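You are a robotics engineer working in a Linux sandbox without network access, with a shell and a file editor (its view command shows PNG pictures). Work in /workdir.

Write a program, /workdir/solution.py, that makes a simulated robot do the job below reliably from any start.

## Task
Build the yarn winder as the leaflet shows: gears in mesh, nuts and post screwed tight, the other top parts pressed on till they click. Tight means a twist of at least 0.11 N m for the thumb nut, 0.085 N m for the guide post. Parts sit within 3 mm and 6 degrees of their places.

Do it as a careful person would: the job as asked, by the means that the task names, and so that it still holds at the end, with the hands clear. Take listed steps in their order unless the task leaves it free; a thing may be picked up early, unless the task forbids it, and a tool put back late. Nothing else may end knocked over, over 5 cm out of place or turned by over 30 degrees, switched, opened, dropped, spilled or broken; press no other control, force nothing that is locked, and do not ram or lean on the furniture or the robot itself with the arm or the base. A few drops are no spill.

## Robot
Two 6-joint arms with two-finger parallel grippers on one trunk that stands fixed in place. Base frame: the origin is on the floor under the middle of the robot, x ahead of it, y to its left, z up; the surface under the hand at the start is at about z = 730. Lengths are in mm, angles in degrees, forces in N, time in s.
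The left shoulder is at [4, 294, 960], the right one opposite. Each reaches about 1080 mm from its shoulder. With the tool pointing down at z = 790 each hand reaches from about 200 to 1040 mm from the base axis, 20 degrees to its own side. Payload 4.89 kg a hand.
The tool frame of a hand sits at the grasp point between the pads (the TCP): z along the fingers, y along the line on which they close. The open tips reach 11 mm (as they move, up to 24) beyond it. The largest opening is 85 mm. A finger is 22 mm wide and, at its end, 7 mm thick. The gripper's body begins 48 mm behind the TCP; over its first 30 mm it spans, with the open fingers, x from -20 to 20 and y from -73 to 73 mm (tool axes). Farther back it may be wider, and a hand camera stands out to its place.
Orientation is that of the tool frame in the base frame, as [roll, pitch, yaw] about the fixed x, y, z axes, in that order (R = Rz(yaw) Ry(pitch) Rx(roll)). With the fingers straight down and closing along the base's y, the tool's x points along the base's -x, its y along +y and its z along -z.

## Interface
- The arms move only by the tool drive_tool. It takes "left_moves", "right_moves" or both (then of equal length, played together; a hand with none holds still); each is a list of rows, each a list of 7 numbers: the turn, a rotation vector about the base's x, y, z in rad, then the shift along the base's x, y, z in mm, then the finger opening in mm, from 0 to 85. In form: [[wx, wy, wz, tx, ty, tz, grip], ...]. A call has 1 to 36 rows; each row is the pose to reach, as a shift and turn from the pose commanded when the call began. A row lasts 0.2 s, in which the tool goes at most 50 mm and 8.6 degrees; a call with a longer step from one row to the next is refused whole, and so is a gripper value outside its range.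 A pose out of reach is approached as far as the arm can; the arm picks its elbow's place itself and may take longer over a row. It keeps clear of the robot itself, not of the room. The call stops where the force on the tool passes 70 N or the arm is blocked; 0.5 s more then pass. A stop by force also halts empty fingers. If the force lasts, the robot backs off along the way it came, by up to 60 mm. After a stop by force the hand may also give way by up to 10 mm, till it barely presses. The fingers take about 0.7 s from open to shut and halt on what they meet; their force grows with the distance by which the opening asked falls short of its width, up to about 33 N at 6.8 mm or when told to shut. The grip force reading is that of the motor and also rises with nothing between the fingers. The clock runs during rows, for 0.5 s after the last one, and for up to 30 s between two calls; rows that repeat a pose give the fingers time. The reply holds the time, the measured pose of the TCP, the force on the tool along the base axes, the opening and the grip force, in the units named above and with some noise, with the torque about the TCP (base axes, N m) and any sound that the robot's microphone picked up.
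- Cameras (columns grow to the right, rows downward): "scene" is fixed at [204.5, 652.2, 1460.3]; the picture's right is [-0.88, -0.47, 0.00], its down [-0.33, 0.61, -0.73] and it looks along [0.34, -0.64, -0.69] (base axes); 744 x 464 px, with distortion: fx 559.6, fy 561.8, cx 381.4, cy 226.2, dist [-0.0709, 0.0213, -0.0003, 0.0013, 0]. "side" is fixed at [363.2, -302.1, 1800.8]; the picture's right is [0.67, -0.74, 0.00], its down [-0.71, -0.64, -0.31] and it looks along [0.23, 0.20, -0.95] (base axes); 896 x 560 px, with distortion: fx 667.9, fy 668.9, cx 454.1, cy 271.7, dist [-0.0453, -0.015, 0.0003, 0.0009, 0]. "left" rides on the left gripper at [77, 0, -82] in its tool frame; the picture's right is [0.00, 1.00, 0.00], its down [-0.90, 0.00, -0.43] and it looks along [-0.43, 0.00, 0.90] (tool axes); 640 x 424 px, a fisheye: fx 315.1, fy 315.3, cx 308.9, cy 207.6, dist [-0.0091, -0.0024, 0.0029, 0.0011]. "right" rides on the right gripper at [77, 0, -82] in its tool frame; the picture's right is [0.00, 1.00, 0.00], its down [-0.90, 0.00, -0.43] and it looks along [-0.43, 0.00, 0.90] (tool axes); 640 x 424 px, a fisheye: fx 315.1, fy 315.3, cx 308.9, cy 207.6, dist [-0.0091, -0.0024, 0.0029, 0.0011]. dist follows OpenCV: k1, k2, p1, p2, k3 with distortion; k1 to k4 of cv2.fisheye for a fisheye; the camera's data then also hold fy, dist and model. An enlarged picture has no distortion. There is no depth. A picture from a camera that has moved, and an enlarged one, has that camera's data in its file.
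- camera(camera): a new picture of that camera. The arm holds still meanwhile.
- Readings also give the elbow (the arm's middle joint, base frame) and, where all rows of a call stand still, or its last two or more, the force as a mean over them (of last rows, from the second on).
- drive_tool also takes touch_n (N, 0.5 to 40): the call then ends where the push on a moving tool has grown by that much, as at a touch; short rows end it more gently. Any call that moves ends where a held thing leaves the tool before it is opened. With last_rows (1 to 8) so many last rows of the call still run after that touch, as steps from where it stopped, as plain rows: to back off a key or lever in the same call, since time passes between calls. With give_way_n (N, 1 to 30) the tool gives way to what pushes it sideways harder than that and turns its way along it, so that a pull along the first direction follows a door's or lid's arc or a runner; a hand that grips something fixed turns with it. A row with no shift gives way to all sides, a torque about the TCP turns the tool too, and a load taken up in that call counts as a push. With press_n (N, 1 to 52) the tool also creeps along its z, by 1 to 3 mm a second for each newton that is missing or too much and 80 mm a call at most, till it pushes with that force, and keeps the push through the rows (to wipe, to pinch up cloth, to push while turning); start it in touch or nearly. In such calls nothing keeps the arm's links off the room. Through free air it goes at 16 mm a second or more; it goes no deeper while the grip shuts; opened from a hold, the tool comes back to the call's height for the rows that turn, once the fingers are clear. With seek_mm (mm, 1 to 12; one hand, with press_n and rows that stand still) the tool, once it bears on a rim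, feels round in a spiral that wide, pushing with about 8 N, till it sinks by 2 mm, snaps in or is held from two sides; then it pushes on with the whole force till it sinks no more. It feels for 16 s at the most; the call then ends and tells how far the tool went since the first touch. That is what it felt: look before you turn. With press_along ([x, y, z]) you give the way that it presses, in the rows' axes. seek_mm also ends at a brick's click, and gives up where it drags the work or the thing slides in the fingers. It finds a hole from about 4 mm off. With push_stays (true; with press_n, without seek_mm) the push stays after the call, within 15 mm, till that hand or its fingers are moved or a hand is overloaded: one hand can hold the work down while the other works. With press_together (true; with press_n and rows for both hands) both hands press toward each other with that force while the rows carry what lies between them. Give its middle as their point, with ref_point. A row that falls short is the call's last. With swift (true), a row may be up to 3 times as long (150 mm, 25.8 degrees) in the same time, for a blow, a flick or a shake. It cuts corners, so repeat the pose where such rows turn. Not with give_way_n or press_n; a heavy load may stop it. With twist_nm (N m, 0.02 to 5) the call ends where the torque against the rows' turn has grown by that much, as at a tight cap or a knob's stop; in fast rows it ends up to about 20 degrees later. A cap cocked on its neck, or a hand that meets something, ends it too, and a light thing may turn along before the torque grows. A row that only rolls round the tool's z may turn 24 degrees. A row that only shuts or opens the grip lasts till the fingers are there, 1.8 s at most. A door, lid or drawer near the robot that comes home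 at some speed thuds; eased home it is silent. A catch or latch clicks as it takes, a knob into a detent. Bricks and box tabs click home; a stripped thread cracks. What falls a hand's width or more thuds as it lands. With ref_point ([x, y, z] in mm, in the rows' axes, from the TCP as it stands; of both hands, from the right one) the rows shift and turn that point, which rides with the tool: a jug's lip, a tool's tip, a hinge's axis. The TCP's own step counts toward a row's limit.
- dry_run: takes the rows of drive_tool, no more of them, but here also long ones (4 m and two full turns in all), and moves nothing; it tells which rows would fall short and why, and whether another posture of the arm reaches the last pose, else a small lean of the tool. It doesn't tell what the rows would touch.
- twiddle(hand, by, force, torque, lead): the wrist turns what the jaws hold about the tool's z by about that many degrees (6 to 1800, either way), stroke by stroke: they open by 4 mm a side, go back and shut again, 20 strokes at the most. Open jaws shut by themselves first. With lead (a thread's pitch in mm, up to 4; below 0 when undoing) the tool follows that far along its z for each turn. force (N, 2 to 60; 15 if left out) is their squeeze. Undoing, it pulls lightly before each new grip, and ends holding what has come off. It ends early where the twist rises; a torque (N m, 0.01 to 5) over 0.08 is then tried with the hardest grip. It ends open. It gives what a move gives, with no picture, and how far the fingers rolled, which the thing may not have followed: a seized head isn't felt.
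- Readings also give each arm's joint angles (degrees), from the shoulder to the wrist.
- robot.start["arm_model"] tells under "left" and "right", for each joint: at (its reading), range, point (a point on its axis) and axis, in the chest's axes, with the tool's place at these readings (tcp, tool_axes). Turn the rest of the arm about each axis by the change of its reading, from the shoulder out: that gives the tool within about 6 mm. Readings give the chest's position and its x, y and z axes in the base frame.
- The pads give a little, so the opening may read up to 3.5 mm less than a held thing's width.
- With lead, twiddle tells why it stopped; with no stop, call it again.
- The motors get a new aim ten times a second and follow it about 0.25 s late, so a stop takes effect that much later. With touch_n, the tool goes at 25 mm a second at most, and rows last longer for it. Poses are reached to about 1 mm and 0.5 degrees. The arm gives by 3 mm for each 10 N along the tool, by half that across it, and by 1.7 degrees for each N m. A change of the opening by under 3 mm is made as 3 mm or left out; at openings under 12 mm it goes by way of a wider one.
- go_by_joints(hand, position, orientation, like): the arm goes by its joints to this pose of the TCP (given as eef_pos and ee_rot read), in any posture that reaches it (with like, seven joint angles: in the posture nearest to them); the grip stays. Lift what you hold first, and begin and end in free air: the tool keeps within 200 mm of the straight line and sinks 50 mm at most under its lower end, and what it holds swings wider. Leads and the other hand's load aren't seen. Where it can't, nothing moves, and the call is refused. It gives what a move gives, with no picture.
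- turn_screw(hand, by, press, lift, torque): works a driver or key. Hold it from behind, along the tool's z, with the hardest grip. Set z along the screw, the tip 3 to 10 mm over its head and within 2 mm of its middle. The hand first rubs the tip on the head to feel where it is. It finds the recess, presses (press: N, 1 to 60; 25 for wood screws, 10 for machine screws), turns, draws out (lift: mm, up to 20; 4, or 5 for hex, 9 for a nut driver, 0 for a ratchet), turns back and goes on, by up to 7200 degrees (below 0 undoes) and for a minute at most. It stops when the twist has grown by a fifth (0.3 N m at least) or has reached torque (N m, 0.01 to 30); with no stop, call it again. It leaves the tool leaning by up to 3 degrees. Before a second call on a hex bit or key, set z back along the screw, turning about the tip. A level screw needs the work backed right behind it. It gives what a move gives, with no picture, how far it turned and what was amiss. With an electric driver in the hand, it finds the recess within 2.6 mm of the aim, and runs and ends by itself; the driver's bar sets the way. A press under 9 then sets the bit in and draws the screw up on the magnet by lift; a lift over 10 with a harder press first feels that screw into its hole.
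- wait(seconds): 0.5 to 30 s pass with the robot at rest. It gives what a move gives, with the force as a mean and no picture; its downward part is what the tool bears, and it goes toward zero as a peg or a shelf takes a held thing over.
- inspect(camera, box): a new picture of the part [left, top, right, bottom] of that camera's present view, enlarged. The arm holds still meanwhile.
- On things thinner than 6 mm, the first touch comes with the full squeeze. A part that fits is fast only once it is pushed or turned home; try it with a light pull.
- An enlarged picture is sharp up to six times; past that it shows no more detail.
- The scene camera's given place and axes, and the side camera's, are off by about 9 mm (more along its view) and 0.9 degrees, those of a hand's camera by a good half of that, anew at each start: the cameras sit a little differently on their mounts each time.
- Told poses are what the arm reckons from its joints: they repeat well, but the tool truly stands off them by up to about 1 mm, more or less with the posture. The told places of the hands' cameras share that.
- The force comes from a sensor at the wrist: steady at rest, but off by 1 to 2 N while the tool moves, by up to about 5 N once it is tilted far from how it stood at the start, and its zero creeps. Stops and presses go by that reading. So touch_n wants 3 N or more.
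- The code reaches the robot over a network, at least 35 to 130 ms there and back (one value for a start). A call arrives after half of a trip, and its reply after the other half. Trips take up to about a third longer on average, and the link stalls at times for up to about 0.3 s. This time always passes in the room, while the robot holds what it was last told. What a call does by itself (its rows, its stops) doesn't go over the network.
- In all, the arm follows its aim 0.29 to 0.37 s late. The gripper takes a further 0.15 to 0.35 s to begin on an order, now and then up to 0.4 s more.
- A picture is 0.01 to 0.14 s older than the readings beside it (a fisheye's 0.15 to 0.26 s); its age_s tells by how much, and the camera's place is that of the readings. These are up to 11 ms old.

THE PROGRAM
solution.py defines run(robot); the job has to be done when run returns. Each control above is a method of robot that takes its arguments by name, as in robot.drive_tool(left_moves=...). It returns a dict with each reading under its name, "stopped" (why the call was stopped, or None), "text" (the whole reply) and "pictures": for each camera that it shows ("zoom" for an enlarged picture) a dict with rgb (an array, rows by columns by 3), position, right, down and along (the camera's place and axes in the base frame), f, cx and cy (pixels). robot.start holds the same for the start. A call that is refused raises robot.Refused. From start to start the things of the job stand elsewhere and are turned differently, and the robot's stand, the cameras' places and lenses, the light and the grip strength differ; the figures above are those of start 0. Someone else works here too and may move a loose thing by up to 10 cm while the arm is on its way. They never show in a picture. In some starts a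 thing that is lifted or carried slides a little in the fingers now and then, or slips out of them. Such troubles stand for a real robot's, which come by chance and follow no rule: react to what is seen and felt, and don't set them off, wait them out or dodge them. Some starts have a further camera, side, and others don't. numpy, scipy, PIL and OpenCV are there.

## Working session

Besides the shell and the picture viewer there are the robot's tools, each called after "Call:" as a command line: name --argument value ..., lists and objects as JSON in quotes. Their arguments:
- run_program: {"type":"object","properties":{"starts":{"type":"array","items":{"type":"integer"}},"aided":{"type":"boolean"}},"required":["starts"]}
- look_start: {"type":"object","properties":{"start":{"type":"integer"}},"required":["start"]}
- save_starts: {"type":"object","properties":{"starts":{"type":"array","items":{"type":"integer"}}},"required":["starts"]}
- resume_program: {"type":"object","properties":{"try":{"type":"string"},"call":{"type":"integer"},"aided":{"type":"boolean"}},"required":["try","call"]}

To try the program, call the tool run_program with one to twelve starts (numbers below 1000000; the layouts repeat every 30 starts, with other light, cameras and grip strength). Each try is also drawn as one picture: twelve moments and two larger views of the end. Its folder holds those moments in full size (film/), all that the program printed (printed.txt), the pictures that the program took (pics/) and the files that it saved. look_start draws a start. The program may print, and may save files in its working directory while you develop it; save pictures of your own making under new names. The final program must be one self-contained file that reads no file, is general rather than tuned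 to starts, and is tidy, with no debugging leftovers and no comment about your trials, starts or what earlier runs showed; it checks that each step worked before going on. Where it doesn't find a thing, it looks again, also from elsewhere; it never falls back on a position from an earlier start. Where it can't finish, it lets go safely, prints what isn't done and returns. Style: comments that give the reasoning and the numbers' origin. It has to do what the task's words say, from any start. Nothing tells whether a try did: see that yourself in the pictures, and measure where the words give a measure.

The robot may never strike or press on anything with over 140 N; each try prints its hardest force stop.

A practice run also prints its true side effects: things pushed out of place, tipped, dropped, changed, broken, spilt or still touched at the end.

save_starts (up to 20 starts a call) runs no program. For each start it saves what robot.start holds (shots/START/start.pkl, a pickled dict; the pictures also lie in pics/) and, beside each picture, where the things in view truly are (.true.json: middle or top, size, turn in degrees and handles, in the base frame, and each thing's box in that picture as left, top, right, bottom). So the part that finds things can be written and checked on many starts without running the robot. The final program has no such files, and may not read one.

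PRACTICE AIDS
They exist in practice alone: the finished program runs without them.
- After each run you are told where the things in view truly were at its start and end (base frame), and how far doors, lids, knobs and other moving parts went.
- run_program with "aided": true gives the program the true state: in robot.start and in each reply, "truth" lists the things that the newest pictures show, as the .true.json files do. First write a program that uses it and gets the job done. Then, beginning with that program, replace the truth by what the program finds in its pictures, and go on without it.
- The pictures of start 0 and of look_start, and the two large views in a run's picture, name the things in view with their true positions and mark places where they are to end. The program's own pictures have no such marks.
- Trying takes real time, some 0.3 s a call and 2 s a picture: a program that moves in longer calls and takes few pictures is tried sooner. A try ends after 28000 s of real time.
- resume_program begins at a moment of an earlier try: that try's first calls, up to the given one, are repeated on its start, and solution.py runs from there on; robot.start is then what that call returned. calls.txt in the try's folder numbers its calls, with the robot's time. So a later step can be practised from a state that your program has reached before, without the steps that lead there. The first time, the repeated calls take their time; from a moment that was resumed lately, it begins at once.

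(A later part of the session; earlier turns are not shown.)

```bash
cd /workdir && cat dev/src/30_vision.py
```

```text
# ---------------------------------------------------------------------------------------------
# Seeing: a known shape is placed so that its contour falls on the edges in a picture.
# ---------------------------------------------------------------------------------------------
def log_colour(rgb):
    """Brightness, redness and blueness as logarithms, so that light and colour cast only add."""
    r, g, b = np.moveaxis(np.log(np.asarray(rgb, np.float32) + 12), -1, 0)
    return np.stack([(r + g + b) / 3, r - g, b - g], -1)


def sample(image, uv):
    flat = uv.reshape(len(uv), -1, 2).astype(np.float32)
    out = cv2.remap(image, flat[..., 0], flat[..., 1], cv2.INTER_LINEAR,
                    borderMode=cv2.BORDER_REPLICATE)
    return out.reshape(uv.shape[:-1] + image.shape[2:])


class View:
    """A picture of a hand's camera, with the tool's pose and opening when it was taken."""

    def __init__(self, picture, tool, mount, opening):
        self.pic, self.tool, self.opening = picture, tool, opening
        self.cam = tool @ mount
        self.fisheye = picture.get("model") == "fisheye"
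        self.size = np.array(picture["rgb"].shape[1::-1])
        self.colour = log_colour(picture["rgb"])
        # Shadows change the brightness but hardly the hue, so hue counts double for edges.
        self.edges = self.colour * np.float32([1, 2, 2])

    def project(self, points):
        pic = self.pic
        local = (np.asarray(points, float) - self.cam.p) @ self.cam.R
        xy, depth = local[..., :2], local[..., 2:]
        if self.fisheye:
            angle = np.arctan2(np.linalg.norm(xy, axis=-1, keepdims=True), depth)
            xy = unit(xy) * angle * np.polyval([*pic["dist"][::-1], 1], angle ** 2)
        else:
            xy = xy / np.maximum(depth, 1.0)
        return xy * [pic["f"], pic.get("fy", pic["f"])] + [pic["cx"], pic["cy"]]

    def ray(self, uv):
        pic = self.pic
        xy = (np.asarray(uv, float) - [pic["cx"], pic["cy"]]) / [pic["f"], pic.get("fy", pic["f"])]
        radius = np.linalg.norm(xy, axis=-1, keepdims=True)
        angle = np.arctan(radius)
        if self.fisheye:
            angle = radius / np.polyval([*pic["dist"][::-1], 1], radius ** 2)
        return np.concatenate([unit(xy) * np.sin(angle), np.cos(angle)], -1) @ self.cam.R.T

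    def on_plane(self, uv, height):
        ray = self.ray(uv)
        return self.cam.p + ray * (height - self.cam.p[2]) / np.minimum(ray[..., 2:], -1e-3)

    def px_per_mm(self, point):
        side = unit(np.cross(point - self.cam.p, self.cam.R[:, 1]))
        return float(np.linalg.norm(self.project(point + side) - self.project(point)))

    def shows(self, points, margin=1.0):
        """Which points are inside the picture and not behind the hand's own fingers."""
        uv = self.project(points)
        inside = ((uv > 3) & (uv < self.size - 4)).all(-1)
        inside &= unit(points - self.cam.p) @ self.cam.axis > 0.5   # the image circle ends at 60 degrees
        tip, half = fingertip(self.opening), self.opening / 2
        hand = [block(self.tool, [-20, -45, -103], [20, 45, -48])]
        for pose in (self.tool, self.tool @ Pose([0, 0, 0], turn(Z, 180))):
            hand += [block(pose, [-11, half, tip - 45], [11, half + 13, tip]),
                     block(pose, [-20, half, -100], [20, half + 38, tip - 42])]
        return inside & ~behind(points, self.cam.p, hand, margin)

    def contour(self, shape, pose, hidden=()):
        """The shape's contour clear of the `hidden` blocks: its points, their pixels and normals."""
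        points, tangents = shape.contour(pose.inv() @ self.cam.p)
        world = pose @ points
        keep = self.shows(world) & ~behind(world, self.cam.p, hidden, 0.0)
        uv = self.project(world[keep])
        along = unit(self.project(world[keep] + 0.05 * tangents[keep] @ pose.R.T) - uv)
        return points[keep], uv, along[:, ::-1] * [1, -1]


EDGE = 0.03         # a step in log colour per pixel that counts as half an edge; grain is far less


def search(view, shape, poses, reach, grain=1.0, hidden=()):
    """Slide each pose up to `reach` over its level plane; gives (score, pose), best first.

    `grain` is the pixel size in mm to which the picture is reduced for this."""
    scale = view.px_per_mm(poses[0].p)
    shrink = min(1.0, 1 / (scale * grain))
    image = cv2.resize(view.edges, None, fx=shrink, fy=shrink, interpolation=cv2.INTER_AREA)
    image = cv2.GaussianBlur(image, (0, 0), 0.7)
    n = int(np.ceil(reach * scale * shrink))
    outlines = [view.contour(shape, pose, hidden)[1:] for pose in poses]
    pixels = [np.rint((uv + 0.5) * shrink - 0.5).astype(int) for uv, _ in outlines]
    if min(len(px) for px in pixels) < 12:
        return [(0.0, poses[0])]
    low, high = np.vstack(pixels).min(0) - n, np.vstack(pixels).max(0) + n + 1
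    image = np.pad(image, ((n + 2, n + 2), (n + 2, n + 2), (0, 0)), "edge")
    gy, gx = np.gradient(image[low[1] + n + 2:high[1] + n + 2, low[0] + n + 2:high[0] + n + 2],
                         axis=(0, 1))
    across = np.array([np.linalg.norm(gx * np.cos(a) + gy * np.sin(a), axis=-1)
                       for a in np.arange(12) * np.pi / 12])
    # An edge counts for the direction that it has, and not for the one across it.
    maps = np.maximum(across - np.roll(across, 6, 0), 0) / (across.max(0) + 2 * EDGE)
    found = []
    for pose, px, (_, normal) in zip(poses, pixels, outlines):
        kinds = np.rint(np.arctan2(normal[:, 1], normal[:, 0]) * 12 / np.pi).astype(int) % 12
        total = sum(maps[k, v - n:v + n + 1, u - n:u + n + 1] for k, (u, v) in zip(kinds, px - low))
        dv, du = np.unravel_index(total.argmax(), total.shape)
        middle = pose @ shape.middle
        moved = view.on_plane(view.project(middle) + np.array([du - n, dv - n]) / shrink, middle[2])
        found.append((float(total.max()) / len(px), pose + (moved - middle)))
    return sorted(found, key=lambda item: -item[0])


def refine(view, shape, pose, freedom, reach=1.5, hidden=()):
    """Least-squares fit of a nearly right pose; gives it and the share of contour that has edges.

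    Each row of `freedom` is a motion (shift in mm, turn in rad about the shape's middle) by
    which the pose is uncertain."""
    freedom = np.asarray(freedom, float)
    start, middle = pose, pose @ shape.middle

    def posed(amounts):
        motion = amounts @ freedom
        return start.turned(spin(motion[3:]), middle) + motion[:3]

    scale = view.px_per_mm(middle)
    image = cv2.GaussianBlur(view.edges, (0, 0), 0.8)
    amounts, support = np.zeros(len(freedom)), 0.0
    finest = max(1.0, 0.15 * scale)
    for width in np.geomspace(max(reach * scale, 1.5 * finest), finest, 6):
        pose = posed(amounts)
        points, uv, normal = view.contour(shape, pose, hidden)
        if len(points) < 12:
            return start, 0.0
        steps = np.arange(-np.ceil(2 * width) - 2, np.ceil(2 * width) + 2.1, 0.5)
        along = normal[:, None, None, ::-1] * [1, -1] * np.linspace(-2, 2, 5)[:, None]
        strip = sample(image, uv[:, None, None] + normal[:, None, None] * steps[:, None, None] + along)
        strip = strip.mean(2)
        slope = np.linalg.norm(strip[:, 2:] - strip[:, :-2], axis=-1)
        before, here, after = slope[:, :-2], slope[:, 1:-1], slope[:, 2:]
        offset = steps[2:-2] + 0.25 * (before - after) / np.minimum(before - 2 * here + after, -1e-6)
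        # Every edge near a contour point pulls on it, by its strength and nearness.
        strength = ((here > before) & (here >= after)) * here ** 2 / (here ** 2 + EDGE ** 2)
        rates = np.stack([((view.project(posed(amounts + 0.01 * e) @ points) - uv) * normal).sum(1)
                          for e in np.eye(len(freedom))], 1) * 100
        # The errors of neighbouring points go together: a contour is worth about ten measurements.
        change, prior = np.zeros(len(freedom)), len(points) / 10 * max(0.15 * scale, 0.3, width / 3) ** 2
        for _ in range(8):
            near = np.exp(-np.minimum(((offset - (rates @ change)[:, None]) / width) ** 2, 50))
            weight = strength * near
            pull = (weight * np.where(strength > 0, offset, 0)).sum(1)
            change = np.linalg.solve(rates.T @ (rates * weight.sum(1)[:, None]) + prior * np.eye(len(change)),
                                     rates.T @ pull - prior * amounts)
        amounts = amounts + change
        support = float(weight.max(1).mean())
    return posed(amounts), support


def motions(shifts=(), turns=()):
    """Rows for refine: shifts as vectors in mm, turns as vectors in degrees."""
    return [[*s, 0, 0, 0] for s in shifts] + [[0, 0, 0, *np.radians(t)] for t in turns]
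```

```bash
cd /workdir && cat dev/src/40_arm.py dev/src/50_calib.py dev/src/60_survey.py
```

```text
# ---------------------------------------------------------------------------------------------
# Reach and clearance
# ---------------------------------------------------------------------------------------------
# Link lengths as robot.start["arm_model"] gives them; the left arm mirrors the right one.
SHOULDER, UPPER_ARM, FOREARM, OFFSET, WRIST, HAND = np.array([60.0, 420, 960]), 425, 392, 134, 100, 242


def posture(side, tool):
    """Roll of the last joint, and balls (x, y, z, radius) that cover the arm, for a tool pose.

    None where a joint would be near its limit or the arm near a stretched or flat posture."""
    origin = SHOULDER * [1, side, 1]
    wrist = tool.p - HAND * tool.axis - origin
    if np.hypot(*wrist[:2]) < 200:
        return None
    out = bearing(heading(wrist) + side * np.degrees(np.arcsin(OFFSET / np.hypot(*wrist[:2]))))
    across = np.array([-out[1], out[0], 0])
    link = unit(np.cross(tool.axis, across))
    knuckle = wrist - WRIST * link
    r, h = knuckle @ out, knuckle[2]
    bend = np.arccos(np.clip((r * r + h * h - UPPER_ARM ** 2 - FOREARM ** 2) / (2 * UPPER_ARM * FOREARM), -1, 1))
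    lift = np.arctan2(r, h) - np.arctan2(FOREARM * np.sin(bend), UPPER_ARM + FOREARM * np.cos(bend))
    roll = np.degrees(np.arctan2(np.cross(link, tool.R[:, 0]) @ tool.axis, -link @ tool.R[:, 0]))
    if not 14 < np.degrees(bend) < 152 or abs(tool.axis @ across) > 0.9 or abs(roll) > 170:
        return None
    elbow = UPPER_ARM * (np.sin(lift) * out + np.cos(lift) * Z)
    end = r * out + h * Z
    links = [(wrist + 60 * tool.axis, wrist - 20 * tool.axis, 42, 3), (wrist, knuckle - 20 * link, 43, 4),
             (knuckle, end + side * 15 * across, 46, 5), (end, elbow, 48, 9), (elbow, elbow, 70, 1)]
    return roll, np.vstack([np.c_[origin + np.linspace(a, b, n), np.full(n, radius)]
                            for a, b, radius, n in links])


@functools.lru_cache
def hand_balls(opening):
    """Balls that cover the gripper and its camera, in the tool frame; the tips as bare points."""
    tip, half = fingertip(opening), opening / 2
    balls = []
    for side in (-1, 1):
        for x in (-11, -5.5, 0, 5.5, 11):
            for back, thick in ((0, 7), (6, 13), (14, 13), (22, 13), (30, 13), (38, 13)):
                balls += [(x, side * (half + out), tip - back, 0) for out in (0, thick)]
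        # The linkage: from the finger's root out to its knee, and on to the knuckle by the palm.
        root, knee = np.array([half + 8, tip - 42]), np.array([half + 25, tip - 48])
        knuckle = np.array([55 + half / 5, -64 - half / 2])
        for y, z in np.vstack([np.linspace(root, knee, 3), np.linspace(knee, knuckle, 6)[1:]]):
            balls += [(x, side * y, z, 8) for x in (-10, 10)]
        balls += [(0, side * 10, -66, 20), (0, side * 22, -82, 22)]
    balls += [(0, 0, z, 40) for z in (-120, -145, -170)]
    balls += [(-43, 0, -102, 27), (52, 0, -114, 13), (81, 0, -100, 23)]
    return np.array(balls, float)


def placed(pose, balls):
    return np.c_[pose @ balls[:, :3], balls[:, 3]]


def clearance(balls, blocks):
    """The least distance between any ball and any block."""
    if not len(blocks):
        return np.inf
    blocks = np.asarray(blocks)
    local = np.einsum("kbi,kij->kbj", balls[:, :3] - blocks[:, None, :3], blocks[:, 3:12].reshape(-1, 3, 3))
    over = np.abs(local) - blocks[:, None, 12:15]
    rounded = blocks[:, 15:]
    x, y, z = over[..., 0] + rounded, over[..., 1] + rounded, over[..., 2]
    flat = np.hypot(np.maximum(x, 0), np.maximum(y, 0)) + np.minimum(np.maximum(x, y), 0) - rounded
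    gap = np.hypot(np.maximum(flat, 0), np.maximum(z, 0)) + np.minimum(np.maximum(flat, z), 0)
    return float((gap - balls[:, 3]).min())


def lean_and_yaw(R):
    lean = swing(-Z, R[:, 2])
    return lean, heading((spin(-lean) @ R @ DOWN)[:, 0])


def upright(R):
    """The same tool axes without their lean."""
    return turn(Z, lean_and_yaw(R)[1]) @ DOWN


def glide(side, start, end, shift, degrees):
    """Poses on the straight way between two, at most so far apart, without the first.

    The wrist can't turn endlessly, so the yaw goes the way round that its last joint allows."""
    (lean0, yaw0), (lean1, yaw1) = lean_and_yaw(start.R), lean_and_yaw(end.R)
    yaw = wrap(yaw1 - yaw0)
    ends = posture(side, start), posture(side, end)
    if all(ends):
        yaw += 360 * round((ends[1][0] - ends[0][0] - yaw) / 360)
    n = int(np.ceil(max(1, np.linalg.norm(end.p - start.p) / shift,
                        (abs(yaw) + np.degrees(np.linalg.norm(lean1 - lean0))) / degrees)))
    return [Pose(start.p + t * (end.p - start.p),
                 spin(lean0 + t * (lean1 - lean0)) @ turn(Z, yaw0 + t * yaw) @ DOWN)
            for t in np.arange(1, n + 1) / n]


# ---------------------------------------------------------------------------------------------
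# An arm
# ---------------------------------------------------------------------------------------------
class Setback(Exception):
    """A step went wrong in a way that another attempt may mend."""


class Failure(Exception):
    """The job can't be finished."""


class Arm:
    def __init__(self, robot, name):
        self.robot, self.name, self.side = robot, name, 1 if name == "left" else -1
        self.mount = CAMERA         # where its camera truly sits, once calibrated
        self.base = None            # the winder's base as this arm reckons it
        # Where it waits: high up before its own shoulder, out of the other's way.
        self.park = Pose([380, 400 * self.side, 1080], DOWN)
        self.asked = 85.0           # the opening last asked for
        self.held = None            # the Thing in its jaws,
        self.hold = None            # that thing's pose in the tool frame, and
        self.width = None           # the opening read as they had shut on it
        self.sounds = []
        self.read(robot.start)

    def read(self, reply):
        self.reply = reply
        self.sounds += [reply["heard"]] if reply.get("heard") else []
        angles = reply[self.name + "_ee_rot"]
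        self.tool = Pose(reply[self.name + "_eef_pos"],
                         Rotation.from_euler("xyz", angles, degrees=True).as_matrix())
        self.opening = float(np.clip(reply[self.name + "_gripper_width"], 0, 85))
        return reply

    def call(self, control, **arguments):
        try:
            return self.read(getattr(self.robot, control)(**arguments))
        except self.robot.Refused as refusal:
            raise Setback(f"{control} was refused: {refusal}") from None

    @property
    def table(self):
        return self.base.p[2] - BASE_THICK

    @property
    def force(self):
        return np.array(self.reply[self.name + "_wrist_force"])

    def height_over(self, goal):
        """How much higher than this pose the held part is."""
        return (self.tool @ self.hold).p[2] - goal.p[2]

    def drive(self, poses, **options):
        """One call through these poses, which count from where the tool is measured to be."""
        rows = [[*Rotation.from_matrix(pose.R @ self.tool.R.T).as_rotvec(), *(pose.p - self.tool.p),
                 self.asked] for pose in poses]
        return self.call("drive_tool", **{self.name + "_moves": np.round(rows, 5).tolist()}, **options)

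    def move(self, *goals, step=45.0, settle=1, **options):
        """Go through the goals on straight lines; gives why it was stopped, or None."""
        poses = []
        for start, end in zip((self.tool, *goals), goals):
            poses += glide(self.side, start, end, step, 8.0)
        poses += poses[-1:] * settle
        # A call's turn must stay under half a circle to be written as one rotation vector.
        for first in range(0, len(poses), 20):
            if self.drive(poses[first:first + 20], **options)["stopped"]:
                break
        if not self.held and "left the tool" in (self.reply["stopped"] or ""):
            # What the fingertips only pressed on counts as held, too.
            return self.move(goals[-1], step=step, settle=settle, **options)
        return self.reply["stopped"]

    def jaws(self, opening):
        self.asked = float(np.clip(opening, 0, 85))
        return self.drive([self.tool] * 2)

    def shut_on(self, width):
        """Grip something this wide as hard as the jaws can; gives whether it is between them.

        The full force takes an order 6.8 mm under the width, and the pads give by up to 3.5 mm."""
        self.jaws(width - 9)
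        self.width = self.opening
        return -4.5 < self.opening - width < 2

    def look(self, point=None, radius=None):
        """A whole picture, or one enlarged round a point so that it shows that radius."""
        if point is None:
            picture = self.robot.camera(camera=self.name)["pictures"][self.name]
        else:
            lens = View(self.robot.start["pictures"][self.name], self.tool, self.mount, self.opening)
            half = np.clip(radius * lens.px_per_mm(point), 40, lens.size[1] / 2 - 1)
            centre = np.clip(lens.project(point), half, lens.size - 1 - half)
            box = [int(v) for v in (*(centre - half), *(centre + half))]
            picture = self.robot.inspect(camera=self.name, box=box)["pictures"]["zoom"]
        # The picture's axes come with more digits than the tool's angles do.
        axes = Rotation.from_matrix(np.column_stack([picture[k] for k in ("right", "down", "along")]))
        return View(picture, Pose(self.tool.p, axes.as_matrix() @ CAMERA.R.T), self.mount, self.opening)


def aimed(point, distance, yaw, pitch=0.0):
    """The tool pose from which the camera has this point in the middle of its picture.

    At pitch 0 the fingers point down; at 25.5 degrees the camera does."""
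    R = turn(Z, yaw) @ turn(Y, pitch) @ DOWN
    return Pose(point - R @ (CAMERA.p + distance * CAMERA.axis), R)


# ---------------------------------------------------------------------------------------------
# The base, and the calibration of a hand's camera on it
# ---------------------------------------------------------------------------------------------
TABLE = 730.0       # about; each arm measures it by the base


def top_view(view, height, reach=420, grain=2.0):
    """The picture laid onto a level plane: its points, their colours, and which ones it shows."""
    steps = np.arange(-reach, reach, grain)
    centre = view.cam.p + 100 * unit(view.cam.axis * [1, 1, 0])
    x, y = np.meshgrid(centre[0] + steps, centre[1] + steps, indexing="ij")
    points = np.stack([x, y, np.full_like(x, height)], -1)
    return points, sample(view.colour, view.project(points)), view.shows(points, 2)


def table_colour(colour):
    """The table is the one wide green thing: take the middle of the greener half of a view."""
    green = -colour[:, 1] - colour[:, 2]
    calm = np.abs(colour[:, 1] - colour[:, 2]) < 0.3
    return np.median(colour[calm & (green >= np.percentile(green[calm], 50))], axis=0)


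def find_base(view):
    """The base's pose from one whole picture, or None: a brown oblong with its four screws."""
    points, colour, seen = top_view(view, TABLE + BASE_THICK)
    hue = colour - table_colour(colour[seen])
    brown = seen & (hue[..., 1] > 0.2) & (hue[..., 1] < 0.9) & (hue[..., 0] < -0.2) & (hue[..., 2] > -0.4)
    brown = cv2.morphologyEx(brown.astype(np.uint8), cv2.MORPH_CLOSE, np.ones((3, 3)))
    cover = cv2.blur(cv2.morphologyEx(brown, cv2.MORPH_OPEN, np.ones((9, 9))).astype(np.float32), (151, 67))
    if cover.max() < 0.5:
        return None
    middle = points[cover > cover.max() - 0.02].mean(0)
    offset = np.r_[(BASE_LOW + BASE_HIGH) / 2, 0]
    poses = [Pose(middle - turn(Z, yaw) @ offset, turn(Z, yaw)) for yaw in np.arange(-12, 12.1, 1.0)]
    score, pose = search(view, BASE, poses, 30, 2.0)[0]
    return pose if score > 0.2 else None


def solve_mount(views, base):
    """The camera's true mount and the base's pose that best explain the screws in all views.

    Gives them with the scatter that is left, in mm, and the number of screws that were used."""
    def unpack(v):
        return CAMERA @ Pose(v[:3], spin(v[3:6])), Pose(v[6:9], spin(v[9] * Z))

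    def misses(v):
        mount, base = unpack(v)
        out = []
        for view, screws, pixels, scale in sightings:
            view.cam = view.tool @ mount
            out.append((view.project(base @ screws) - pixels).ravel() / scale)
        # The data sheet's spread for the mount, 5 mm and half a degree, keeps it in bounds.
        return np.concatenate(out + [v[:3] * 0.2 / 5, v[3:6] * 0.2 / 0.01])

    values = np.r_[np.zeros(6), base.p, np.radians(heading(base.R[:, 0]))]
    for rough in (True, False):
        mount, base = unpack(values)
        sightings = []
        for view in views:
            view.cam = view.tool @ mount
            guess = base
            if rough:
                # An uncalibrated camera sees the base shifted, turned and at a wrong distance.
                along = unit(base.p - view.cam.p)
                guesses = [search(view, BASE, [Pose(base.p + d * along, turn(Z, a) @ base.R)
                                               for a in (-1, 0, 1)], 25, 1.5)[0] for d in (-8, 0, 8)]
                guess = max(guesses, key=lambda item: item[0])[1]
                guess = refine(view, BASE, guess, motions(5 * np.eye(3), np.eye(3)), 2.5)[0]
            found = []
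            for screw in SCREWS[view.shows(guess @ SCREWS, 6)]:
                pose = search(view, SCREW, [Pose(guess @ screw)], 2.5 if rough else 1.5, 0.6)[0][1]
                pose, support = refine(view, SCREW, pose, motions([5 * X, 5 * Y]), 0.6)
                if support > 0.3:
                    found.append((screw, view.project(pose.p)))
            if found:
                sightings.append((view, *map(np.array, zip(*found)), view.px_per_mm(base.p)))
        if not sightings:
            return mount, base, np.inf, 0
        fit = least_squares(misses, values, x_scale=[1, 1, 1, 0.01, 0.01, 0.01, 1, 1, 1, 0.01],
                            loss="cauchy", f_scale=1.0 if rough else 0.3)
        values = fit.x
    left = np.abs(fit.fun[:-6])
    return (*unpack(values), float(1.48 * np.median(left)), int((left < 0.8).sum() // 2))


# Yaw, pitch, distance and sideways shift of the calibrating views: turns about two axes tell the
# camera's place, near and far its tilt, and the shifts its roll from the base's yaw.
CALIBRATION = [(0, 20, 380, 110), (0, 10, 330, -110), (0, 0, 255, 0), (80, 18, 300, 30), (110, 0, 280, -30),
               (0, -18, 290, 0), (-110, 0, 280, 30), (-80, 18, 300, -30)]


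# ---------------------------------------------------------------------------------------------
# Finding what lies on the table
# ---------------------------------------------------------------------------------------------
def find_leaflet(view, base):
    """The leaflet's pose, or None: its board is looked for anywhere behind the base."""
    # Its print has bolder edges than its white rim, so only the loss of the table's green counts.
< truncated lines 303-415 >
...se, hidden):
    """How well a picture bears out a part in this pose, from 0 to 1; None if it doesn't show the place."""
    middle = pose @ kind.shape.middle
    inside = pose @ (kind.surface * [0.7, 0.7, 0.8] + kind.shape.middle / 5)
    shown = view.shows(inside, 2) & ~behind(inside, view.cam.p, hidden, 0)
    if shown.mean() < 0.7:
        return None
    # The table's colour is taken close by, where it has the same light, but clear of the winder.
    for gaps in ((15, 35), (80, 130)):
        around = np.vstack([circle(max(kind.radius, kind.height / 2) + gap, 0, 5)[0] for gap in gaps]) + middle
        around = view.on_plane(view.project(around), TABLE)
        around = around[view.shows(around, 2) & ~behind(around, view.cam.p, hidden, 0)]
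        if len(around) > 15:
            break
    else:
        return None
    table = table_colour(sample(view.colour, view.project(around)))
    colour = np.median(sample(view.colour, view.project(inside[shown])), axis=0) - table
    edges = search(view, kind.shape, [pose], 2.5, max(0.5, 1 / view.px_per_mm(middle)), hidden)[0][0]
    return edges / (1 + 0.3 * mismatch(colour, kind) ** 3)


def find_crank(view, pose, step):
    """The large gear's pose, turned by a multiple of `step` so that its crank pin is where it is seen."""
    def rating(pin):
        # The pin has edges, and its top is the one bright thing on that circle that isn't red.
        brightness, redness, _ = sample(view.colour, view.project(pin @ circle(1.5, 30, 1)[0])).mean(0)
        return search(view, CRANK_PIN, [pin], 0.4, 0.4)[0][0] + (brightness - redness) / 4

    return max(rolled(pose, 360, 360 // step), key=lambda gear: rating(gear @ Pose(CRANK)))


def fit_resting(view, kind, point, reach, hidden):
    """(score, exact pose) of a part near a point of the surface that bears it."""
    freedom, results = [3 * X, 3 * Y, 0.3 * Z], []
    for lying in (False, True) if kind.rest else (False,):
        found = search(view, kind.shape, resting(kind, point, lying, 8), reach, 0.7, hidden)
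        # A lying part looks much the same end for end, so the best pose of either way is tried.
        reverse = [item for item in found if item[1].axis @ found[0][1].axis < 0]
        for _, pose in found[:1] + reverse[:1]:
            turns = [5 * Z] if lying or len(found) > 1 else []
            if lying and kind is EYE:
                # Its ring needn't lie level.
                poses = [roll.turned(turn(Z, yaw), pose @ kind.shape.middle)
                         for roll in rolled(pose, 90, 9) for yaw in (-6, -3, 0, 3, 6)]
                pose = search(view, kind.shape, poses, 4, 0.4, hidden)[0][1]
                turns.append(8 * pose.axis)
            # A nut's plain top scores up to 0.12 here, its collar from 0.35 on.
            if not lying and kind is NUT and search(view, COLLAR, [pose], 1.2, 0.3, hidden)[0][0] > 0.23:
                pose = flipped(kind, pose)
            pose, support = refine(view, kind.shape, pose, motions(freedom, turns), 1.5, hidden)
            score = likeness(view, kind, pose, hidden)
            results.append((support, support if score is None else score, pose))
    _, score, pose = max(results, key=lambda item: item[0] + item[1])
    # The teeth leave the large gear's turn open by multiples of 12 degrees.
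    return score, find_crank(view, pose, 12) if kind is LARGE else pose


def fit_held(view, kind, pose):
    """The pose of a part between the pads, last known as `pose`, and the share of contour seen."""
    x, y, z = view.tool.R.T
    middle = pose @ kind.shape.middle
    twist = [3 * pose.axis] if kind.period < 360 else []

    def fitted(poses):
        found = search(view, kind.shape, poses, 2.0, 0.4)[0][1]
        if kind.period < 360:
            found = search(view, kind.shape, rolled(found, min(kind.period, 64), 15), 2.5, 0.3)[0][1]
        return refine(view, kind.shape, found, motions([0.5 * x, 0.5 * y, 0.5 * z], [y] + twist), 0.6)

    # Mostly it sits as it did. Else its weight has drawn it down or swung it about the line between the pads.
    best, support = fitted([pose])
    rating = support + 0.05
    for drops in ((0, 2, 4), (6, 8, 10, 12)):
        slid, seen = fitted([pose.turned(turn(y, tilt), middle) + -drop * Z
                             for drop in drops for tilt in range(-20, 21, 4)])
        shift = slid @ kind.shape.middle - middle
        # A shift along the line of sight hardly shows, so a flaw of the model can feign it.
        doubt = 0.015 * abs(shift @ unit(middle - view.cam.p))
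        print("   same", round(support, 2), "slid", round(seen, 2), (shift @ view.tool.R).round(1), round(doubt, 2))  # dev
        if seen - doubt > rating:
            best, support, rating = slid, seen, seen - doubt
    return best, support


def fit_mounted(view, kind, seated, rise, hidden):
    """The pose of a part on its pin, up to `rise` over its seat, and the share of contour seen."""
    twist = [3 * Z] if kind.period < 360 else []
    poses = [pose + height * Z for height in np.arange(-1, rise)
             for pose in rolled(seated, min(kind.period, 40), 9 if twist else 1)]
    # The pin sets the part's place to 0.5 mm, so the slant of the view tells its height.
    pose = search(view, kind.shape, poses, 0.3, 0.3, hidden)[0][1]
    pose = Pose([*seated.p[:2], pose.p[2]], pose.R)
    return refine(view, kind.shape, pose, motions([0.2 * X, 0.2 * Y, 2 * Z], twist), 0.8, hidden)


def colour_hull(views, kind, base, hidden):
    """The likeliest middles of a part on or by the winder: where all views show its colour."""
    axes = [np.arange(low, high, 4.0) for low, high in zip([*BASE_LOW - 40, -16], [*BASE_HIGH + 40, 110])]
    points = base @ np.stack(np.meshgrid(*axes, indexing="ij"), -1)
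    hits, looks = np.zeros((2, *points.shape[:3]))
    for view in views:
        _, colour, shown = top_view(view, base.p[2] - BASE_THICK, 300, 6.0)
        contrast = cv2.GaussianBlur(view.colour - table_colour(colour[shown]), (0, 0), 1.2)
        alike = (mismatch(contrast, kind) < 1.3) & off_table(contrast, 1.0)
        seen = view.shows(points) & ~behind(points, view.cam.p, hidden, 0)
        hits += seen * sample(alike.astype(np.float32), view.project(points))
        looks += seen
    hull = gaussian_filter((hits / (looks + 1)) ** 3, max(kind.radius, kind.height / 2) / 8)
    peaks = hull == maximum_filter(hull, 7)
    peaks &= hull > hull.max() / 4
    return points[peaks][np.argsort(-hull[peaks])[:4]]


def borne_out(views, kind, pose, hidden):
    """A part's likeness over those of the views that show its place from above; None if none does."""
    scores = [likeness(view, kind, pose, hidden) for view in views if unit(view.cam.p - pose.p)[2] > 0.6]
    scores = [score for score in scores if score is not None]
    return sum(scores) / (len(scores) + 0.3) if scores else None


def triangulate(views, kind, pose, reach, hidden):
    """The pose shifted to where the rays meet along which the views see the part."""
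    weights, pulls = 0.01 * np.eye(3), np.zeros(3)
    for view in views:
        score, seen = search(view, kind.shape, [pose], reach, 1.0, hidden)[0]
        ray = unit(seen @ kind.shape.middle - view.cam.p)
        across = score ** 3 * (np.eye(3) - np.outer(ray, ray))
        weights, pulls = weights + 10 * across, pulls + 10 * across @ (seen.p - pose.p)
    return pose + np.linalg.solve(weights, pulls)


def fit_perched(views, kind, base, hidden):
    """(score, pose) of a part that has dropped onto the winder, where it may lean any way."""
    def rating(pose):
        return borne_out(views, kind, pose, hidden) or 0

    turns = [turn(Z, a) @ turn(Y, tilt) for tilt in range(0, 181 if kind is NUT else 121 if kind.rest else 61, 15)
             for a in np.linspace(0, 360, 1 + int(24 * np.sin(np.radians(tilt))), False)]
    count, found = 4 if kind.period < 360 else 1, []
    for middle in colour_hull(views, kind, base, hidden):
        poses = [pose for R in turns for pose in rolled(centred(kind, middle, R), kind.period, count)]
        for view in [view for view in views if likeness(view, kind, poses[0], hidden) is not None][:3]:
            found += [triangulate(views, kind, pose, 8, hidden)
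                      for _, pose in search(view, kind.shape, poses, 6 + kind.height / 6, 1.0)[:2]]
    results = [(0.0, base)]
    for pose in sorted(found, key=rating)[-4:]:
        for reach in (5, 2.5):
            for view in views:
                pose = refine(view, kind.shape, pose, motions(np.eye(3), 3 * np.eye(3)), 2.0, hidden)[0]
            pose = triangulate(views, kind, pose, reach, hidden)
        results.append((rating(pose), pose))
    score, pose = max(results, key=lambda item: item[0])
    return score, find_crank(views[0], pose, 12) if kind is LARGE and score else pose


def flipped(kind, pose):
    """The pose of the part end for end in the same place."""
    return pose @ Pose(kind.height * Z, turn(X, 180))


def twins(kind, pose, step):
    """The poses, turned about its axis, in which a part looks as in this one; a round one's by `step`."""
    return rolled(pose, 360, 1 if kind is LARGE else round(360 / (kind.period % 360 or step)))


class Thing:
    """One part of the kit."""
    mounted = False
    perched = False     # it has dropped onto the winder
    tried = False       # an even part has been tried on its pin, so that its top end is known

    def __init__(self, kind, pose):
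        self.kind, self.pose = kind, pose

    @property
    def middle(self):
        return self.pose @ self.kind.shape.middle

    @property
    def upright(self):
        return self.pose.axis[2] > 0.9

    @property
    def lying(self):
        return self.kind.lies(self.pose)

    def balls(self):
        points = self.pose @ self.kind.surface
        return np.c_[points, np.zeros(len(points))]

    def blocks(self):
        blocks = [column(self.pose, *cylinder) for cylinder in self.kind.bulk]
        if self.kind is LARGE:
            blocks.append(column(self.pose @ Pose(CRANK), 4, 10, 30))
        return blocks


class Bench:
    """What is known of the table and the things on it."""

    def __init__(self, base, leaflet, right, near):
        self.base, self.table = base, base.p[2] - BASE_THICK
        self.things, self.strangers = [], []
        self.winder = [block(base, [*BASE_LOW, -BASE_THICK], [*BASE_HIGH, 0])]
        self.pins = [column(base @ Pose(tip * [1, 1, 0]), 4, 0, tip[2])
                     for name, tip in PINS.items() if name != "crank pin"]
        # The leaflet's stand is loose, so it gets 6 mm more all round for the error of its fit.
        wide = BOARD_WIDE / 2 + 6
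        self.row = (base.inv() @ leaflet.p)[0]
        rear = self.row + FOOT_DEEP + 10
        self.room = [block(leaflet @ BOARD, [-6, -wide, -6], [40, wide, BOARD_LONG + 6]),
                     block(leaflet, [0, -wide, 0], [FOOT_DEEP + 6, wide, 8]),
                     block(leaflet, [130, -wide, 0], [FOOT_DEEP + 6, wide, 230]),
                     # Beyond the table's right edge and behind the leaflet there may be walls.
                     block(base, [-2000, -2000, -800], [2000, -right, 2000]),
                     block(base, [rear, -2000, -800], [2000, 2000, 2000])]
        self.floor = block(base, [-2000, -2000, -40], [10 - near, 2000, -8])
        self.limits = np.array([-near, -right]), np.array([rear, 2000])

    def fixed(self):
        """Blocks for the base with all that is on it."""
        mounted = [row for thing in self.things if thing.mounted for row in thing.blocks()]
        return self.winder + self.pins + mounted

    def obstacles(self, *apart):
        loose = [row for thing in self.things if thing not in apart for row in thing.blocks()]
        return self.winder + self.pins + loose + self.room + self.strangers

    def spots(self, view, reach=420):
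        return find_spots(view, self.table, self.fixed() + self.room + [self.floor], reach)

    def loose(self, kind):
        return [thing for thing in self.things if thing.kind is kind and not thing.mounted]

    def missing(self, kind):
        return kind.count - sum(thing.kind is kind for thing in self.things)

    def take_stock(self, views):
        """Match the spots in these views with the parts that are still missing; gives the spots."""
        wanted = {kind: self.missing(kind) for kind in KINDS}
        spots = [spot for view in views for spot in self.spots(view)]
        hidden, ranked = self.fixed() + self.room, []
        for spot in spots:
            for kind, pose in propose(spot, self.table, [kind for kind in KINDS if wanted[kind]], hidden):
                if any(other.kind is kind and np.linalg.norm(other.pose.p - pose.p) < 3 for _, other in ranked):
                    continue
                # One picture can mislead (glare whitens brass, a slant view lays a tall part down).
                score = borne_out(views, kind, pose, hidden) or 0
                # Other kits have like parts, but farther from this base.
                far = max(0.0, np.linalg.norm(pose.p - self.base.p) - 430)
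                ranked.append((score - far / 500, Thing(kind, pose)))
        # Large parts come first among equals, as a detail of one can look like a small part.
        for score, thing in sorted(ranked, key=lambda item: -item[0] * item[1].kind.height ** 0.1):
            taken = [row for other in self.things for row in other.blocks()] + self.strangers
            if score > 0.15 and wanted[thing.kind] and clearance(thing.balls(), taken) > 0 \
                    and all(clearance(other.balls(), thing.blocks()) > 0 for other in self.things):
                self.things.append(thing)
                wanted[thing.kind] -= 1
        return spots

    def revise(self, views):
        """Strike the loose parts that these views show to be gone, and take stock anew."""
        for thing in [thing for thing in self.things if not thing.mounted and not thing.perched]:
            score = borne_out(views, thing.kind, thing.pose, self.fixed() + self.room)
            if score is not None and score < 0.15:
                print("struck", thing.kind.name, round(score, 2), TRUTH(thing.kind, thing.pose))  # dev
                self.things.remove(thing)
        self.take_stock(views)

    def note_strangers(self, spots):
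        """Keep the spots that are no part of the kit as obstacles."""
        self.strangers = []
        known = [row for thing in self.things for row in thing.blocks()]
        for spot in spots:
            if spot.size.min() > 13 and not behind(spot.frame.p[None], spot.view.cam.p, known, 6)[0]:
                # Strange things are low, but for those in a row with the leaflet: other leaflets.
                tall = (self.base.inv() @ spot.frame.p)[0] > self.row + 20 and spot.size.max() > 90
                self.strangers.append(block(spot.frame, [*(-spot.size / 2), -8], [*(spot.size / 2), 280 if tall else 35]))
```

```bash
cd /workdir && sed -n 1,125p dev/src/60_survey.py
```

```text
# ---------------------------------------------------------------------------------------------
# Finding what lies on the table
# ---------------------------------------------------------------------------------------------
def find_leaflet(view, base):
    """The leaflet's pose, or None: its board is looked for anywhere behind the base."""
    # Its print has bolder edges than its white rim, so only the loss of the table's green counts.
    _, colour, seen = top_view(view, base.p[2] - BASE_THICK, 250, 5.0)
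    greenness = cv2.GaussianBlur(view.colour - table_colour(colour[seen]), (0, 0), 1.0)[..., 1:].sum(-1)
    view = copy.copy(view)
    view.edges = np.clip(greenness, 0.02, 0.11)[..., None] * np.float32([2, 2, 2])
    poses = [base @ Pose([x, y, -BASE_THICK], turn(Z, yaw))
             for x in (160, 210, 260) for y in range(-90, 181, 30) for yaw in range(-8, 9, 2)]
    score, pose = search(view, LEAFLET, poses, 28, 3.0)[0]
    return refine(view, LEAFLET, pose, motions([9 * X, 9 * Y], [2 * Z]), 8.0)[0] if score > 0.2 else None


def table_edge(views, base, outward, hidden):
    """How far from the base's middle the table ends, along one of the base's axes; 800 at the most."""
    reach, run = np.arange(200, 800, 2.0), np.arange(-300, 301, 6.0)
    points = base @ (reach[:, None, None] * outward + run[:, None] * np.cross(Z, outward) - BASE_THICK * Z)
    steps = []
    for view in views:
        colour = cv2.blur(sample(view.edges, view.project(points)), (5, 1))
        seen = view.shows(points, 2) & ~behind(points, view.cam.p, hidden, 10)
        steps.append(np.where(seen[4:] & seen[:-4], np.linalg.norm(colour[4:] - colour[:-4], axis=-1), -1))
    # The edge is the first line out from the base along which nearly everything changes colour.
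    lines = np.array([np.percentile(row[row >= 0], 25) if (row >= 0).sum() > 30 else 0 for row in np.hstack(steps)])
    return float(reach[2 + np.argmax(lines > 0.07)]) if lines.max() > 0.07 else 800.0


class Spot:
    """A patch of a picture that isn't the table's colour, as it lies on the table."""

    def __init__(self, view, points, colours):
        self.view = view
        (x, y), size, angle = cv2.minAreaRect(points[:, :2].astype(np.float32))
        self.frame, self.size = Pose([x, y, points[0, 2]], turn(Z, angle)), np.array(size) + 2
        self.colour = np.median(colours, axis=0)


def mismatch(colour, kind):
    """How unlike a kind's colour this one is, both less the table's; under 1 is alike."""
    # Glare mixes white into a colour, most of all on brass.
    glare = np.linspace(0, 0.7 if kind is NUT else 0.25, 8)[:, None]
    tints = kind.colour + glare * (np.array([0.5, 0.08, 0.05]) - kind.colour)
    return np.linalg.norm((colour[..., None, :] - tints) / [0.55, 0.14, 0.17], axis=-1).min(-1)


def off_table(contrast, slack):
    """Where a colour, less the table's, can't be the table: sun and shade shift that between warm
    and cold, but leave it green."""
    greenness, warmth = contrast[..., 1] + contrast[..., 2], contrast[..., 1] - contrast[..., 2]
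    return (np.abs(greenness) > 0.07 * slack) | (np.abs(warmth) > 0.24 * slack)


def find_spots(view, table, hidden, reach=420, grain=2.0):
    """All spots in a picture, apart from what the `hidden` blocks cover."""
    points, colour, seen = top_view(view, table + 8, reach, grain)
    seen &= ~behind(points, view.cam.p, hidden, 3)
    if seen.sum() < 500:
        return []
    colour = cv2.GaussianBlur(colour - table_colour(colour[seen]), (0, 0), 0.8)
    contrast = colour
    for slack in (1.3, 1.0, 1.0):
        odd = seen & off_table(contrast, slack)
        bare = cv2.erode((seen & ~odd).astype(np.float32), np.ones((3, 3)))
        around = cv2.GaussianBlur(np.dstack([colour * bare[..., None], bare]), (0, 0), 24 / grain)
        contrast = colour - around[..., :3] / (around[..., 3:] + 1e-3)
    odd = cv2.morphologyEx(odd.astype(np.uint8), cv2.MORPH_OPEN, np.ones((2, 2)))
    count, labels = cv2.connectedComponents(cv2.morphologyEx(odd, cv2.MORPH_CLOSE, np.ones((3, 3))))
    patches = (labels == label for label in range(1, count))
    return [Spot(view, points[patch], contrast[patch]) for patch in patches if patch.sum() * grain ** 2 > 50]


def rolled(pose, span, count):
    """So many poses, turned about this one's axis by up to half the span either way."""
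    return [pose @ Pose([0, 0, 0], turn(Z, a)) for a in (np.arange(count) - count // 2) * span / count]


def centred(kind, middle, R):
    return Pose(middle - R @ kind.shape.middle, R)


def resting(kind, point, lying, step):
    """The poses that a part can have with its middle over a point of the surface that bears it."""
    if not lying:
        return rolled(Pose(point), kind.period, 12 if kind is EYE else 6 if kind.period < 360 else 1)
    tilt, height = kind.rest
    return [centred(kind, point + height * Z, turn(Z, a) @ turn(Y, tilt))
            for a in np.arange(0, 180 if kind.even else 360, step)]


def settled(kind, pose, point):
    """Of the poses in which a part rests over a point of the table, the one turned most like this."""
    axis, height = np.sign(pose.axis[2]) * Z, kind.height / 2
    if kind.lies(pose):
        axis, height = turn(Z, heading(pose.axis)) @ turn(Y, kind.rest[0]) @ Z, kind.rest[1]
    return centred(kind, point + height * Z, spin(swing(pose.axis, axis)) @ pose.R)


def propose(spot, table, kinds, hidden):
    """What a spot may be: (kind, pose) for each kind and way of resting that has its colour and size."""
    view, found = spot.view, []
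    grain = max(0.5, 1 / view.px_per_mm(spot.frame.p))
    for kind in (kind for kind in kinds if mismatch(spot.colour, kind) < 1.4):
        for lying in (False, True) if kind.rest else (False,):
            height = kind.rest[1] if lying else kind.height / 2
            point = view.on_plane(view.project(spot.frame.p), table + height) - height * Z
            poses = resting(kind, point, lying, 12)
            # The kind's outline, laid on the spot's plane, has to be about as long as the spot.
            outline = view.on_plane(view.project(poses[0] @ kind.surface), spot.frame.p[2])
            length = max(cv2.minAreaRect(outline[:, :2].astype(np.float32))[1])
            if 0.4 < spot.size.max() / length < 1.45:
                reach = 5 + max(0.0, length - spot.size.max()) / 2
                found.append((kind, search(view, kind.shape, poses, reach, grain, hidden)[0][1]))
    return found


def likeness(view, kind, pose, hidden):
    """How well a picture bears out a part in this pose, from 0 to 1; None if it doesn't show the place."""
    middle = pose @ kind.shape.middle
    inside = pose @ (kind.surface * [0.7, 0.7, 0.8] + kind.shape.middle / 5)
    shown = view.shows(inside, 2) & ~behind(inside, view.cam.p, hidden, 0)
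    if shown.mean() < 0.7:
        return None
```

```bash
cd /workdir && cat dev/src/70_plan.py
```

```text
# ---------------------------------------------------------------------------------------------
# Planning: where the hand takes a part, where it sets it down, and the way between
# ---------------------------------------------------------------------------------------------
PAD = 11.0          # half the width of a finger
SKIM = 1.6          # the fingertips stay this far over the table, whose height is known to 1 mm
BACK = 50.0         # the hand draws back this far from a part that it has set down
HOVER = 65.0        # the hand looks at a part from this far short of it


Way = collections.namedtuple("Way", "about pitch shift endwise", defaults=(0, False))


class Grasp:
    """A hold on a part. The hand is turned `about` the part's axis, pitched off that axis and
    shifted along its own x; `endwise` puts the pads on the two ends of a lying part."""

    def __init__(self, kind, pose, way, slack, table):
        upright, self.way = not kind.lies(pose), way
        if upright:
            frame, (self.width, height) = pose, kind.grip
            if pose.axis[2] < 0:
                frame, height = flipped(kind, pose), 2
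            if kind not in (LARGE, EYE):
                # Turns count from the base's edges, so that some hold runs right along them.
                frame = frame @ Pose([0, 0, 0], turn(Z, -heading(frame.R[:, 0])))
        elif way.endwise:
            frame, self.width, height = pose @ Pose(kind.shape.middle, turn(X, 90)), kind.height, 0
        else:
            # The part's roll about its own axis is of no account.
            frame = Pose(pose.p, turn(Z, heading(pose.axis)) @ turn(Y, angle_between(pose.axis, Z)))
            height = kind.side
        R = frame.R @ turn(Z, way.about) @ turn(Y, way.pitch) @ DOWN
        tip = frame @ (height * Z) + way.shift * R[:, 0]
        sine, cosine = abs(np.sin(np.radians(way.pitch))), abs(np.cos(np.radians(way.pitch)))
        if not upright and not way.endwise:
            crossing = height + way.shift / (R[:, 0] @ pose.axis)
            self.width = 2 * kind.shape.radius_at(crossing + np.linspace(-PAD, PAD, 23) / sine).max()
        self.opening = min(self.width + slack, 85)
        # How much lower than their middle the slanting fingertips (7 mm thick) end.
        dip = PAD * abs(R[2, 0]) + (self.opening / 2 + 7) * abs(R[2, 1])
        if upright:
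            # A slanting pad meets a low part with its lower corner.
            inward = min(1.0, abs(way.pitch) / 50) * PAD * R[:, 0] * np.sign(R[2, 0])
            tip, self.sound = tip + inward * [1, 1, 0] + dip * Z, True
        else:
            # As deep as the table allows, or 8 mm past the axis; the pads must reach past it.
            rise = (tip - frame.p - (tip - frame.p) @ frame.axis * frame.axis)[2]
            depth = min((tip[2] - table - SKIM - dip) / -R[2, 2], 8 + rise / -R[2, 2] + 11 * cosine)
            tip = tip + depth * R[:, 2]
            self.sound = depth * sine - rise + PAD * cosine > 2.5 and self.width > 15
        self.tool = Pose(tip - fingertip(self.width) * R[:, 2], R)
        self.hold = self.tool.inv() @ pose

    @property
    def hover(self):
        return self.tool + -HOVER * self.tool.axis


class Planner:
    """Collision checks for one arm, with the parts in `apart` taken off the table."""

    def __init__(self, bench, arm, other, *apart):
        self.bench, self.arm, self.table = bench, arm, arm.table
        self.blocks, self.known = np.array(bench.obstacles(*apart)), {}
        # The idle arm is parked by the time that this one comes near.
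        self.tall = np.array([*bench.room, column(Pose(other.park.p), 110, -30, 500)])

    def gap(self, tool, opening, load=None):
        """Room left round the hand, its load and the arm; below 0 if the pose can't be had."""
        arm = posture(self.arm.side, tool)
        if arm is None:
            return -np.inf
        hand = placed(tool, hand_balls(round(opening)))
        if (hand[:, 2] - hand[:, 3]).min() < self.table + SKIM - 0.7:
            return -np.inf
        if load is not None:
            hand = np.vstack([hand, placed(tool, load)])
        links = min(clearance(arm[1], self.blocks), clearance(arm[1], self.tall),
                    (arm[1][:, 2] - arm[1][:, 3]).min() - self.table)
        return min(clearance(hand, self.blocks), links - 5)

    def cost(self, poses, opening):
        """What speaks against working in these poses: little room, a wound-up wrist, a long reach."""
        room = np.inf
        for pose in poses:
            room = min(room, self.gap(pose, opening))
            if room < 1.5:
                return np.inf
        roll = posture(self.arm.side, poses[0])[0]
        reach = np.linalg.norm((poses[0].p - SHOULDER * [1, self.arm.side, 1])[:2])
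        return 12 / min(room, 20) + (roll / 140) ** 4 + abs(roll) / 500 + (reach / 900) ** 4

    def grasps(self, kind, pose, ways):
        """The feasible ones of these ways as (cost, grasp), the best first."""
        found, lowest = [], (pose @ kind.surface)[:, 2].min()
        for way in ways:
            for slack, penalty in ((14, 0), (8, 1.5), (5, 4)):
                grasp = Grasp(kind, pose, way, slack, lowest if lowest > self.table + 5 else self.table)
                halfway = grasp.tool + -20 * grasp.tool.axis
                cost = self.cost([grasp.tool, halfway, grasp.hover], grasp.opening) if grasp.sound else np.inf
                if cost < np.inf:
                    found.append((cost + penalty + 8 * abs(grasp.tool.R[2, 1]) + abs(way.shift) / 8, grasp))
                    break
        return sorted(found, key=lambda item: item[0])

    def setting_down(self, grasp, pose):
        """The cost of leaving a part, held so, on the table in this pose."""
        tool = pose @ grasp.hold.inv()
        # Fingertips that reach lower than the part touch first, and it drops the last few mm.
        hand = placed(tool, hand_balls(round(grasp.opening)))
        tool = tool + np.clip(self.table + SKIM - (hand[:, 2] - hand[:, 3]).min(), 1, 7) * Z
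        clear = tool + -BACK * tool.axis
        turning = np.linalg.norm(tool.R - grasp.tool.R) / 10
        return self.cost([tool, tool + 25 * Z, clear, clear + 60 * Z], grasp.opening) + turning

    def detours(self, start, goal):
        """Corners of ways to try: the straight one, then ever higher and wider ones, then random ones."""
        yield [goal]
        shoulder, top = SHOULDER * [1, self.arm.side, 1], max(start.p[2], goal.p[2])
        for rise, back in sorted(itertools.product((0, 15, 35, 60, 100, 150, 220), (0, 70, 160, 280)), key=sum):
            lifted = [Pose([*pose.p[:2], top + rise], pose.R) for pose in (start, goal)]
            drawn = [pose + back * unit((shoulder - pose.p) * [1, 1, 0]) for pose in lifted]
            # At arm's length the hand can only rise as it draws back.
            lifted = [pose if posture(self.arm.side, pose) else None for pose in lifted]
            yield [pose for pose in (lifted[0], *(drawn if back else ()), lifted[1], goal) if pose]
        chance = np.random.default_rng(0)
        for _ in range(120):
            out = [pose + (chance.normal(25 * Z, 25) - chance.uniform(0, 90) * pose.axis) for pose in (start, goal)]
            middle = Pose(chance.normal((start.p + goal.p + shoulder) / 3 + 40 * Z, 70),
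                          turn(Z, lean_and_yaw((start, goal)[chance.integers(2)].R)[1]) @ DOWN)
            if all(posture(self.arm.side, pose) for pose in (*out, middle)):
                yield [out[0], middle, out[1], goal]

    def route(self, start, goal, opening, load=None):
        """Corners of the lowest free way to the goal; None if there is none.

        A low way keeps a part's fall short if it slips."""
        ends = [(self.gap(pose, opening, load), pose.p) for pose in (start, goal)]
        # 12 mm of room allow for cut corners; near the ends there needn't be more than they have.
        for room, growth in ((12, 0.15), (8, 0.05), (4, 0.02)):
            for corners in self.detours(start, goal):
                poses = [pose for a, b in zip([start] + corners, corners)
                         for pose in glide(self.arm.side, a, b, 12, 6)]
                poses = [pose for first in range(7) for pose in poses[first::7]]      # a coarse pass first
                if all(self.gap(pose, opening, load) >= min(room, *(
                        max(gap, -3) - 1 + growth * np.linalg.norm(pose.p - p) for gap, p in ends)) for pose in poses):
                    return corners
        return None

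    def free_places(self, near):
        """Bare places on the table in front of the base, the roomy ones near that point first."""
        base, low = self.bench.base, self.bench.limits[0]
        places = [base @ [x, y, -BASE_THICK] for x in np.arange(-125, low[0] + 90, -40) for y in range(-280, 400, 40)]
        rated = []
        for place in places:
            place[2] = self.table
            room = clearance(np.r_[place + 10 * Z, 0][None], self.blocks)
            if room > 55:
                rated.append((np.linalg.norm(place - near) - 4 * min(room, 95), place))
        return [place for _, place in sorted(rated, key=lambda item: item[0])]


def ways_to_hold(thing, purpose):
    """Lists of ways to "mount", "stand", "lay" or just "shift" a part, the plain ones first."""
    kind = thing.kind
    if not thing.lying:
        # No finger may come down on the crank pin or on the eye's ring.
        turns = [about for about in range(0, 360, 15) if kind not in (LARGE, EYE)
                 or abs(wrap(about - 90 * (kind is EYE), 180)) <= 45]
        if purpose != "shift":
            return [[Way(about, 58 if purpose == "lay" else 0) for about in turns]]
        return [[Way(*way) for way in itertools.product(turns, (0, 14, -14, 26, -26, 38), shifts)]
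                for shifts in ([0], [-5, 5])]
    if purpose == "stand":
        # The hand leans 32 degrees to the part's top end and ends 58 degrees the other way, camera
        # uppermost: that shares the quarter turn so that neither camera nor body meets the table.
        return [[Way(180, 58)]]

    def ways(rolls, shifts, endwise=False):
        return [Way(about + roll, sign * pitch, sign * shift, endwise) for about, sign in ((180, 1), (0, -1))
                for roll in rolls for pitch in (90, 76, 104, 62, 118, 50, 130) for shift in shifts]

    ends = kind.side - np.array([3, kind.height - 5])
    return [ways([0], [0]), ways([11, -11, 20, -20], [0]) + ways([0, 11, -11], [*ends, *-ends])
            + (ways([0, 8, -8], [0, -5, 5], True) if kind.height < 83 else [])]
```

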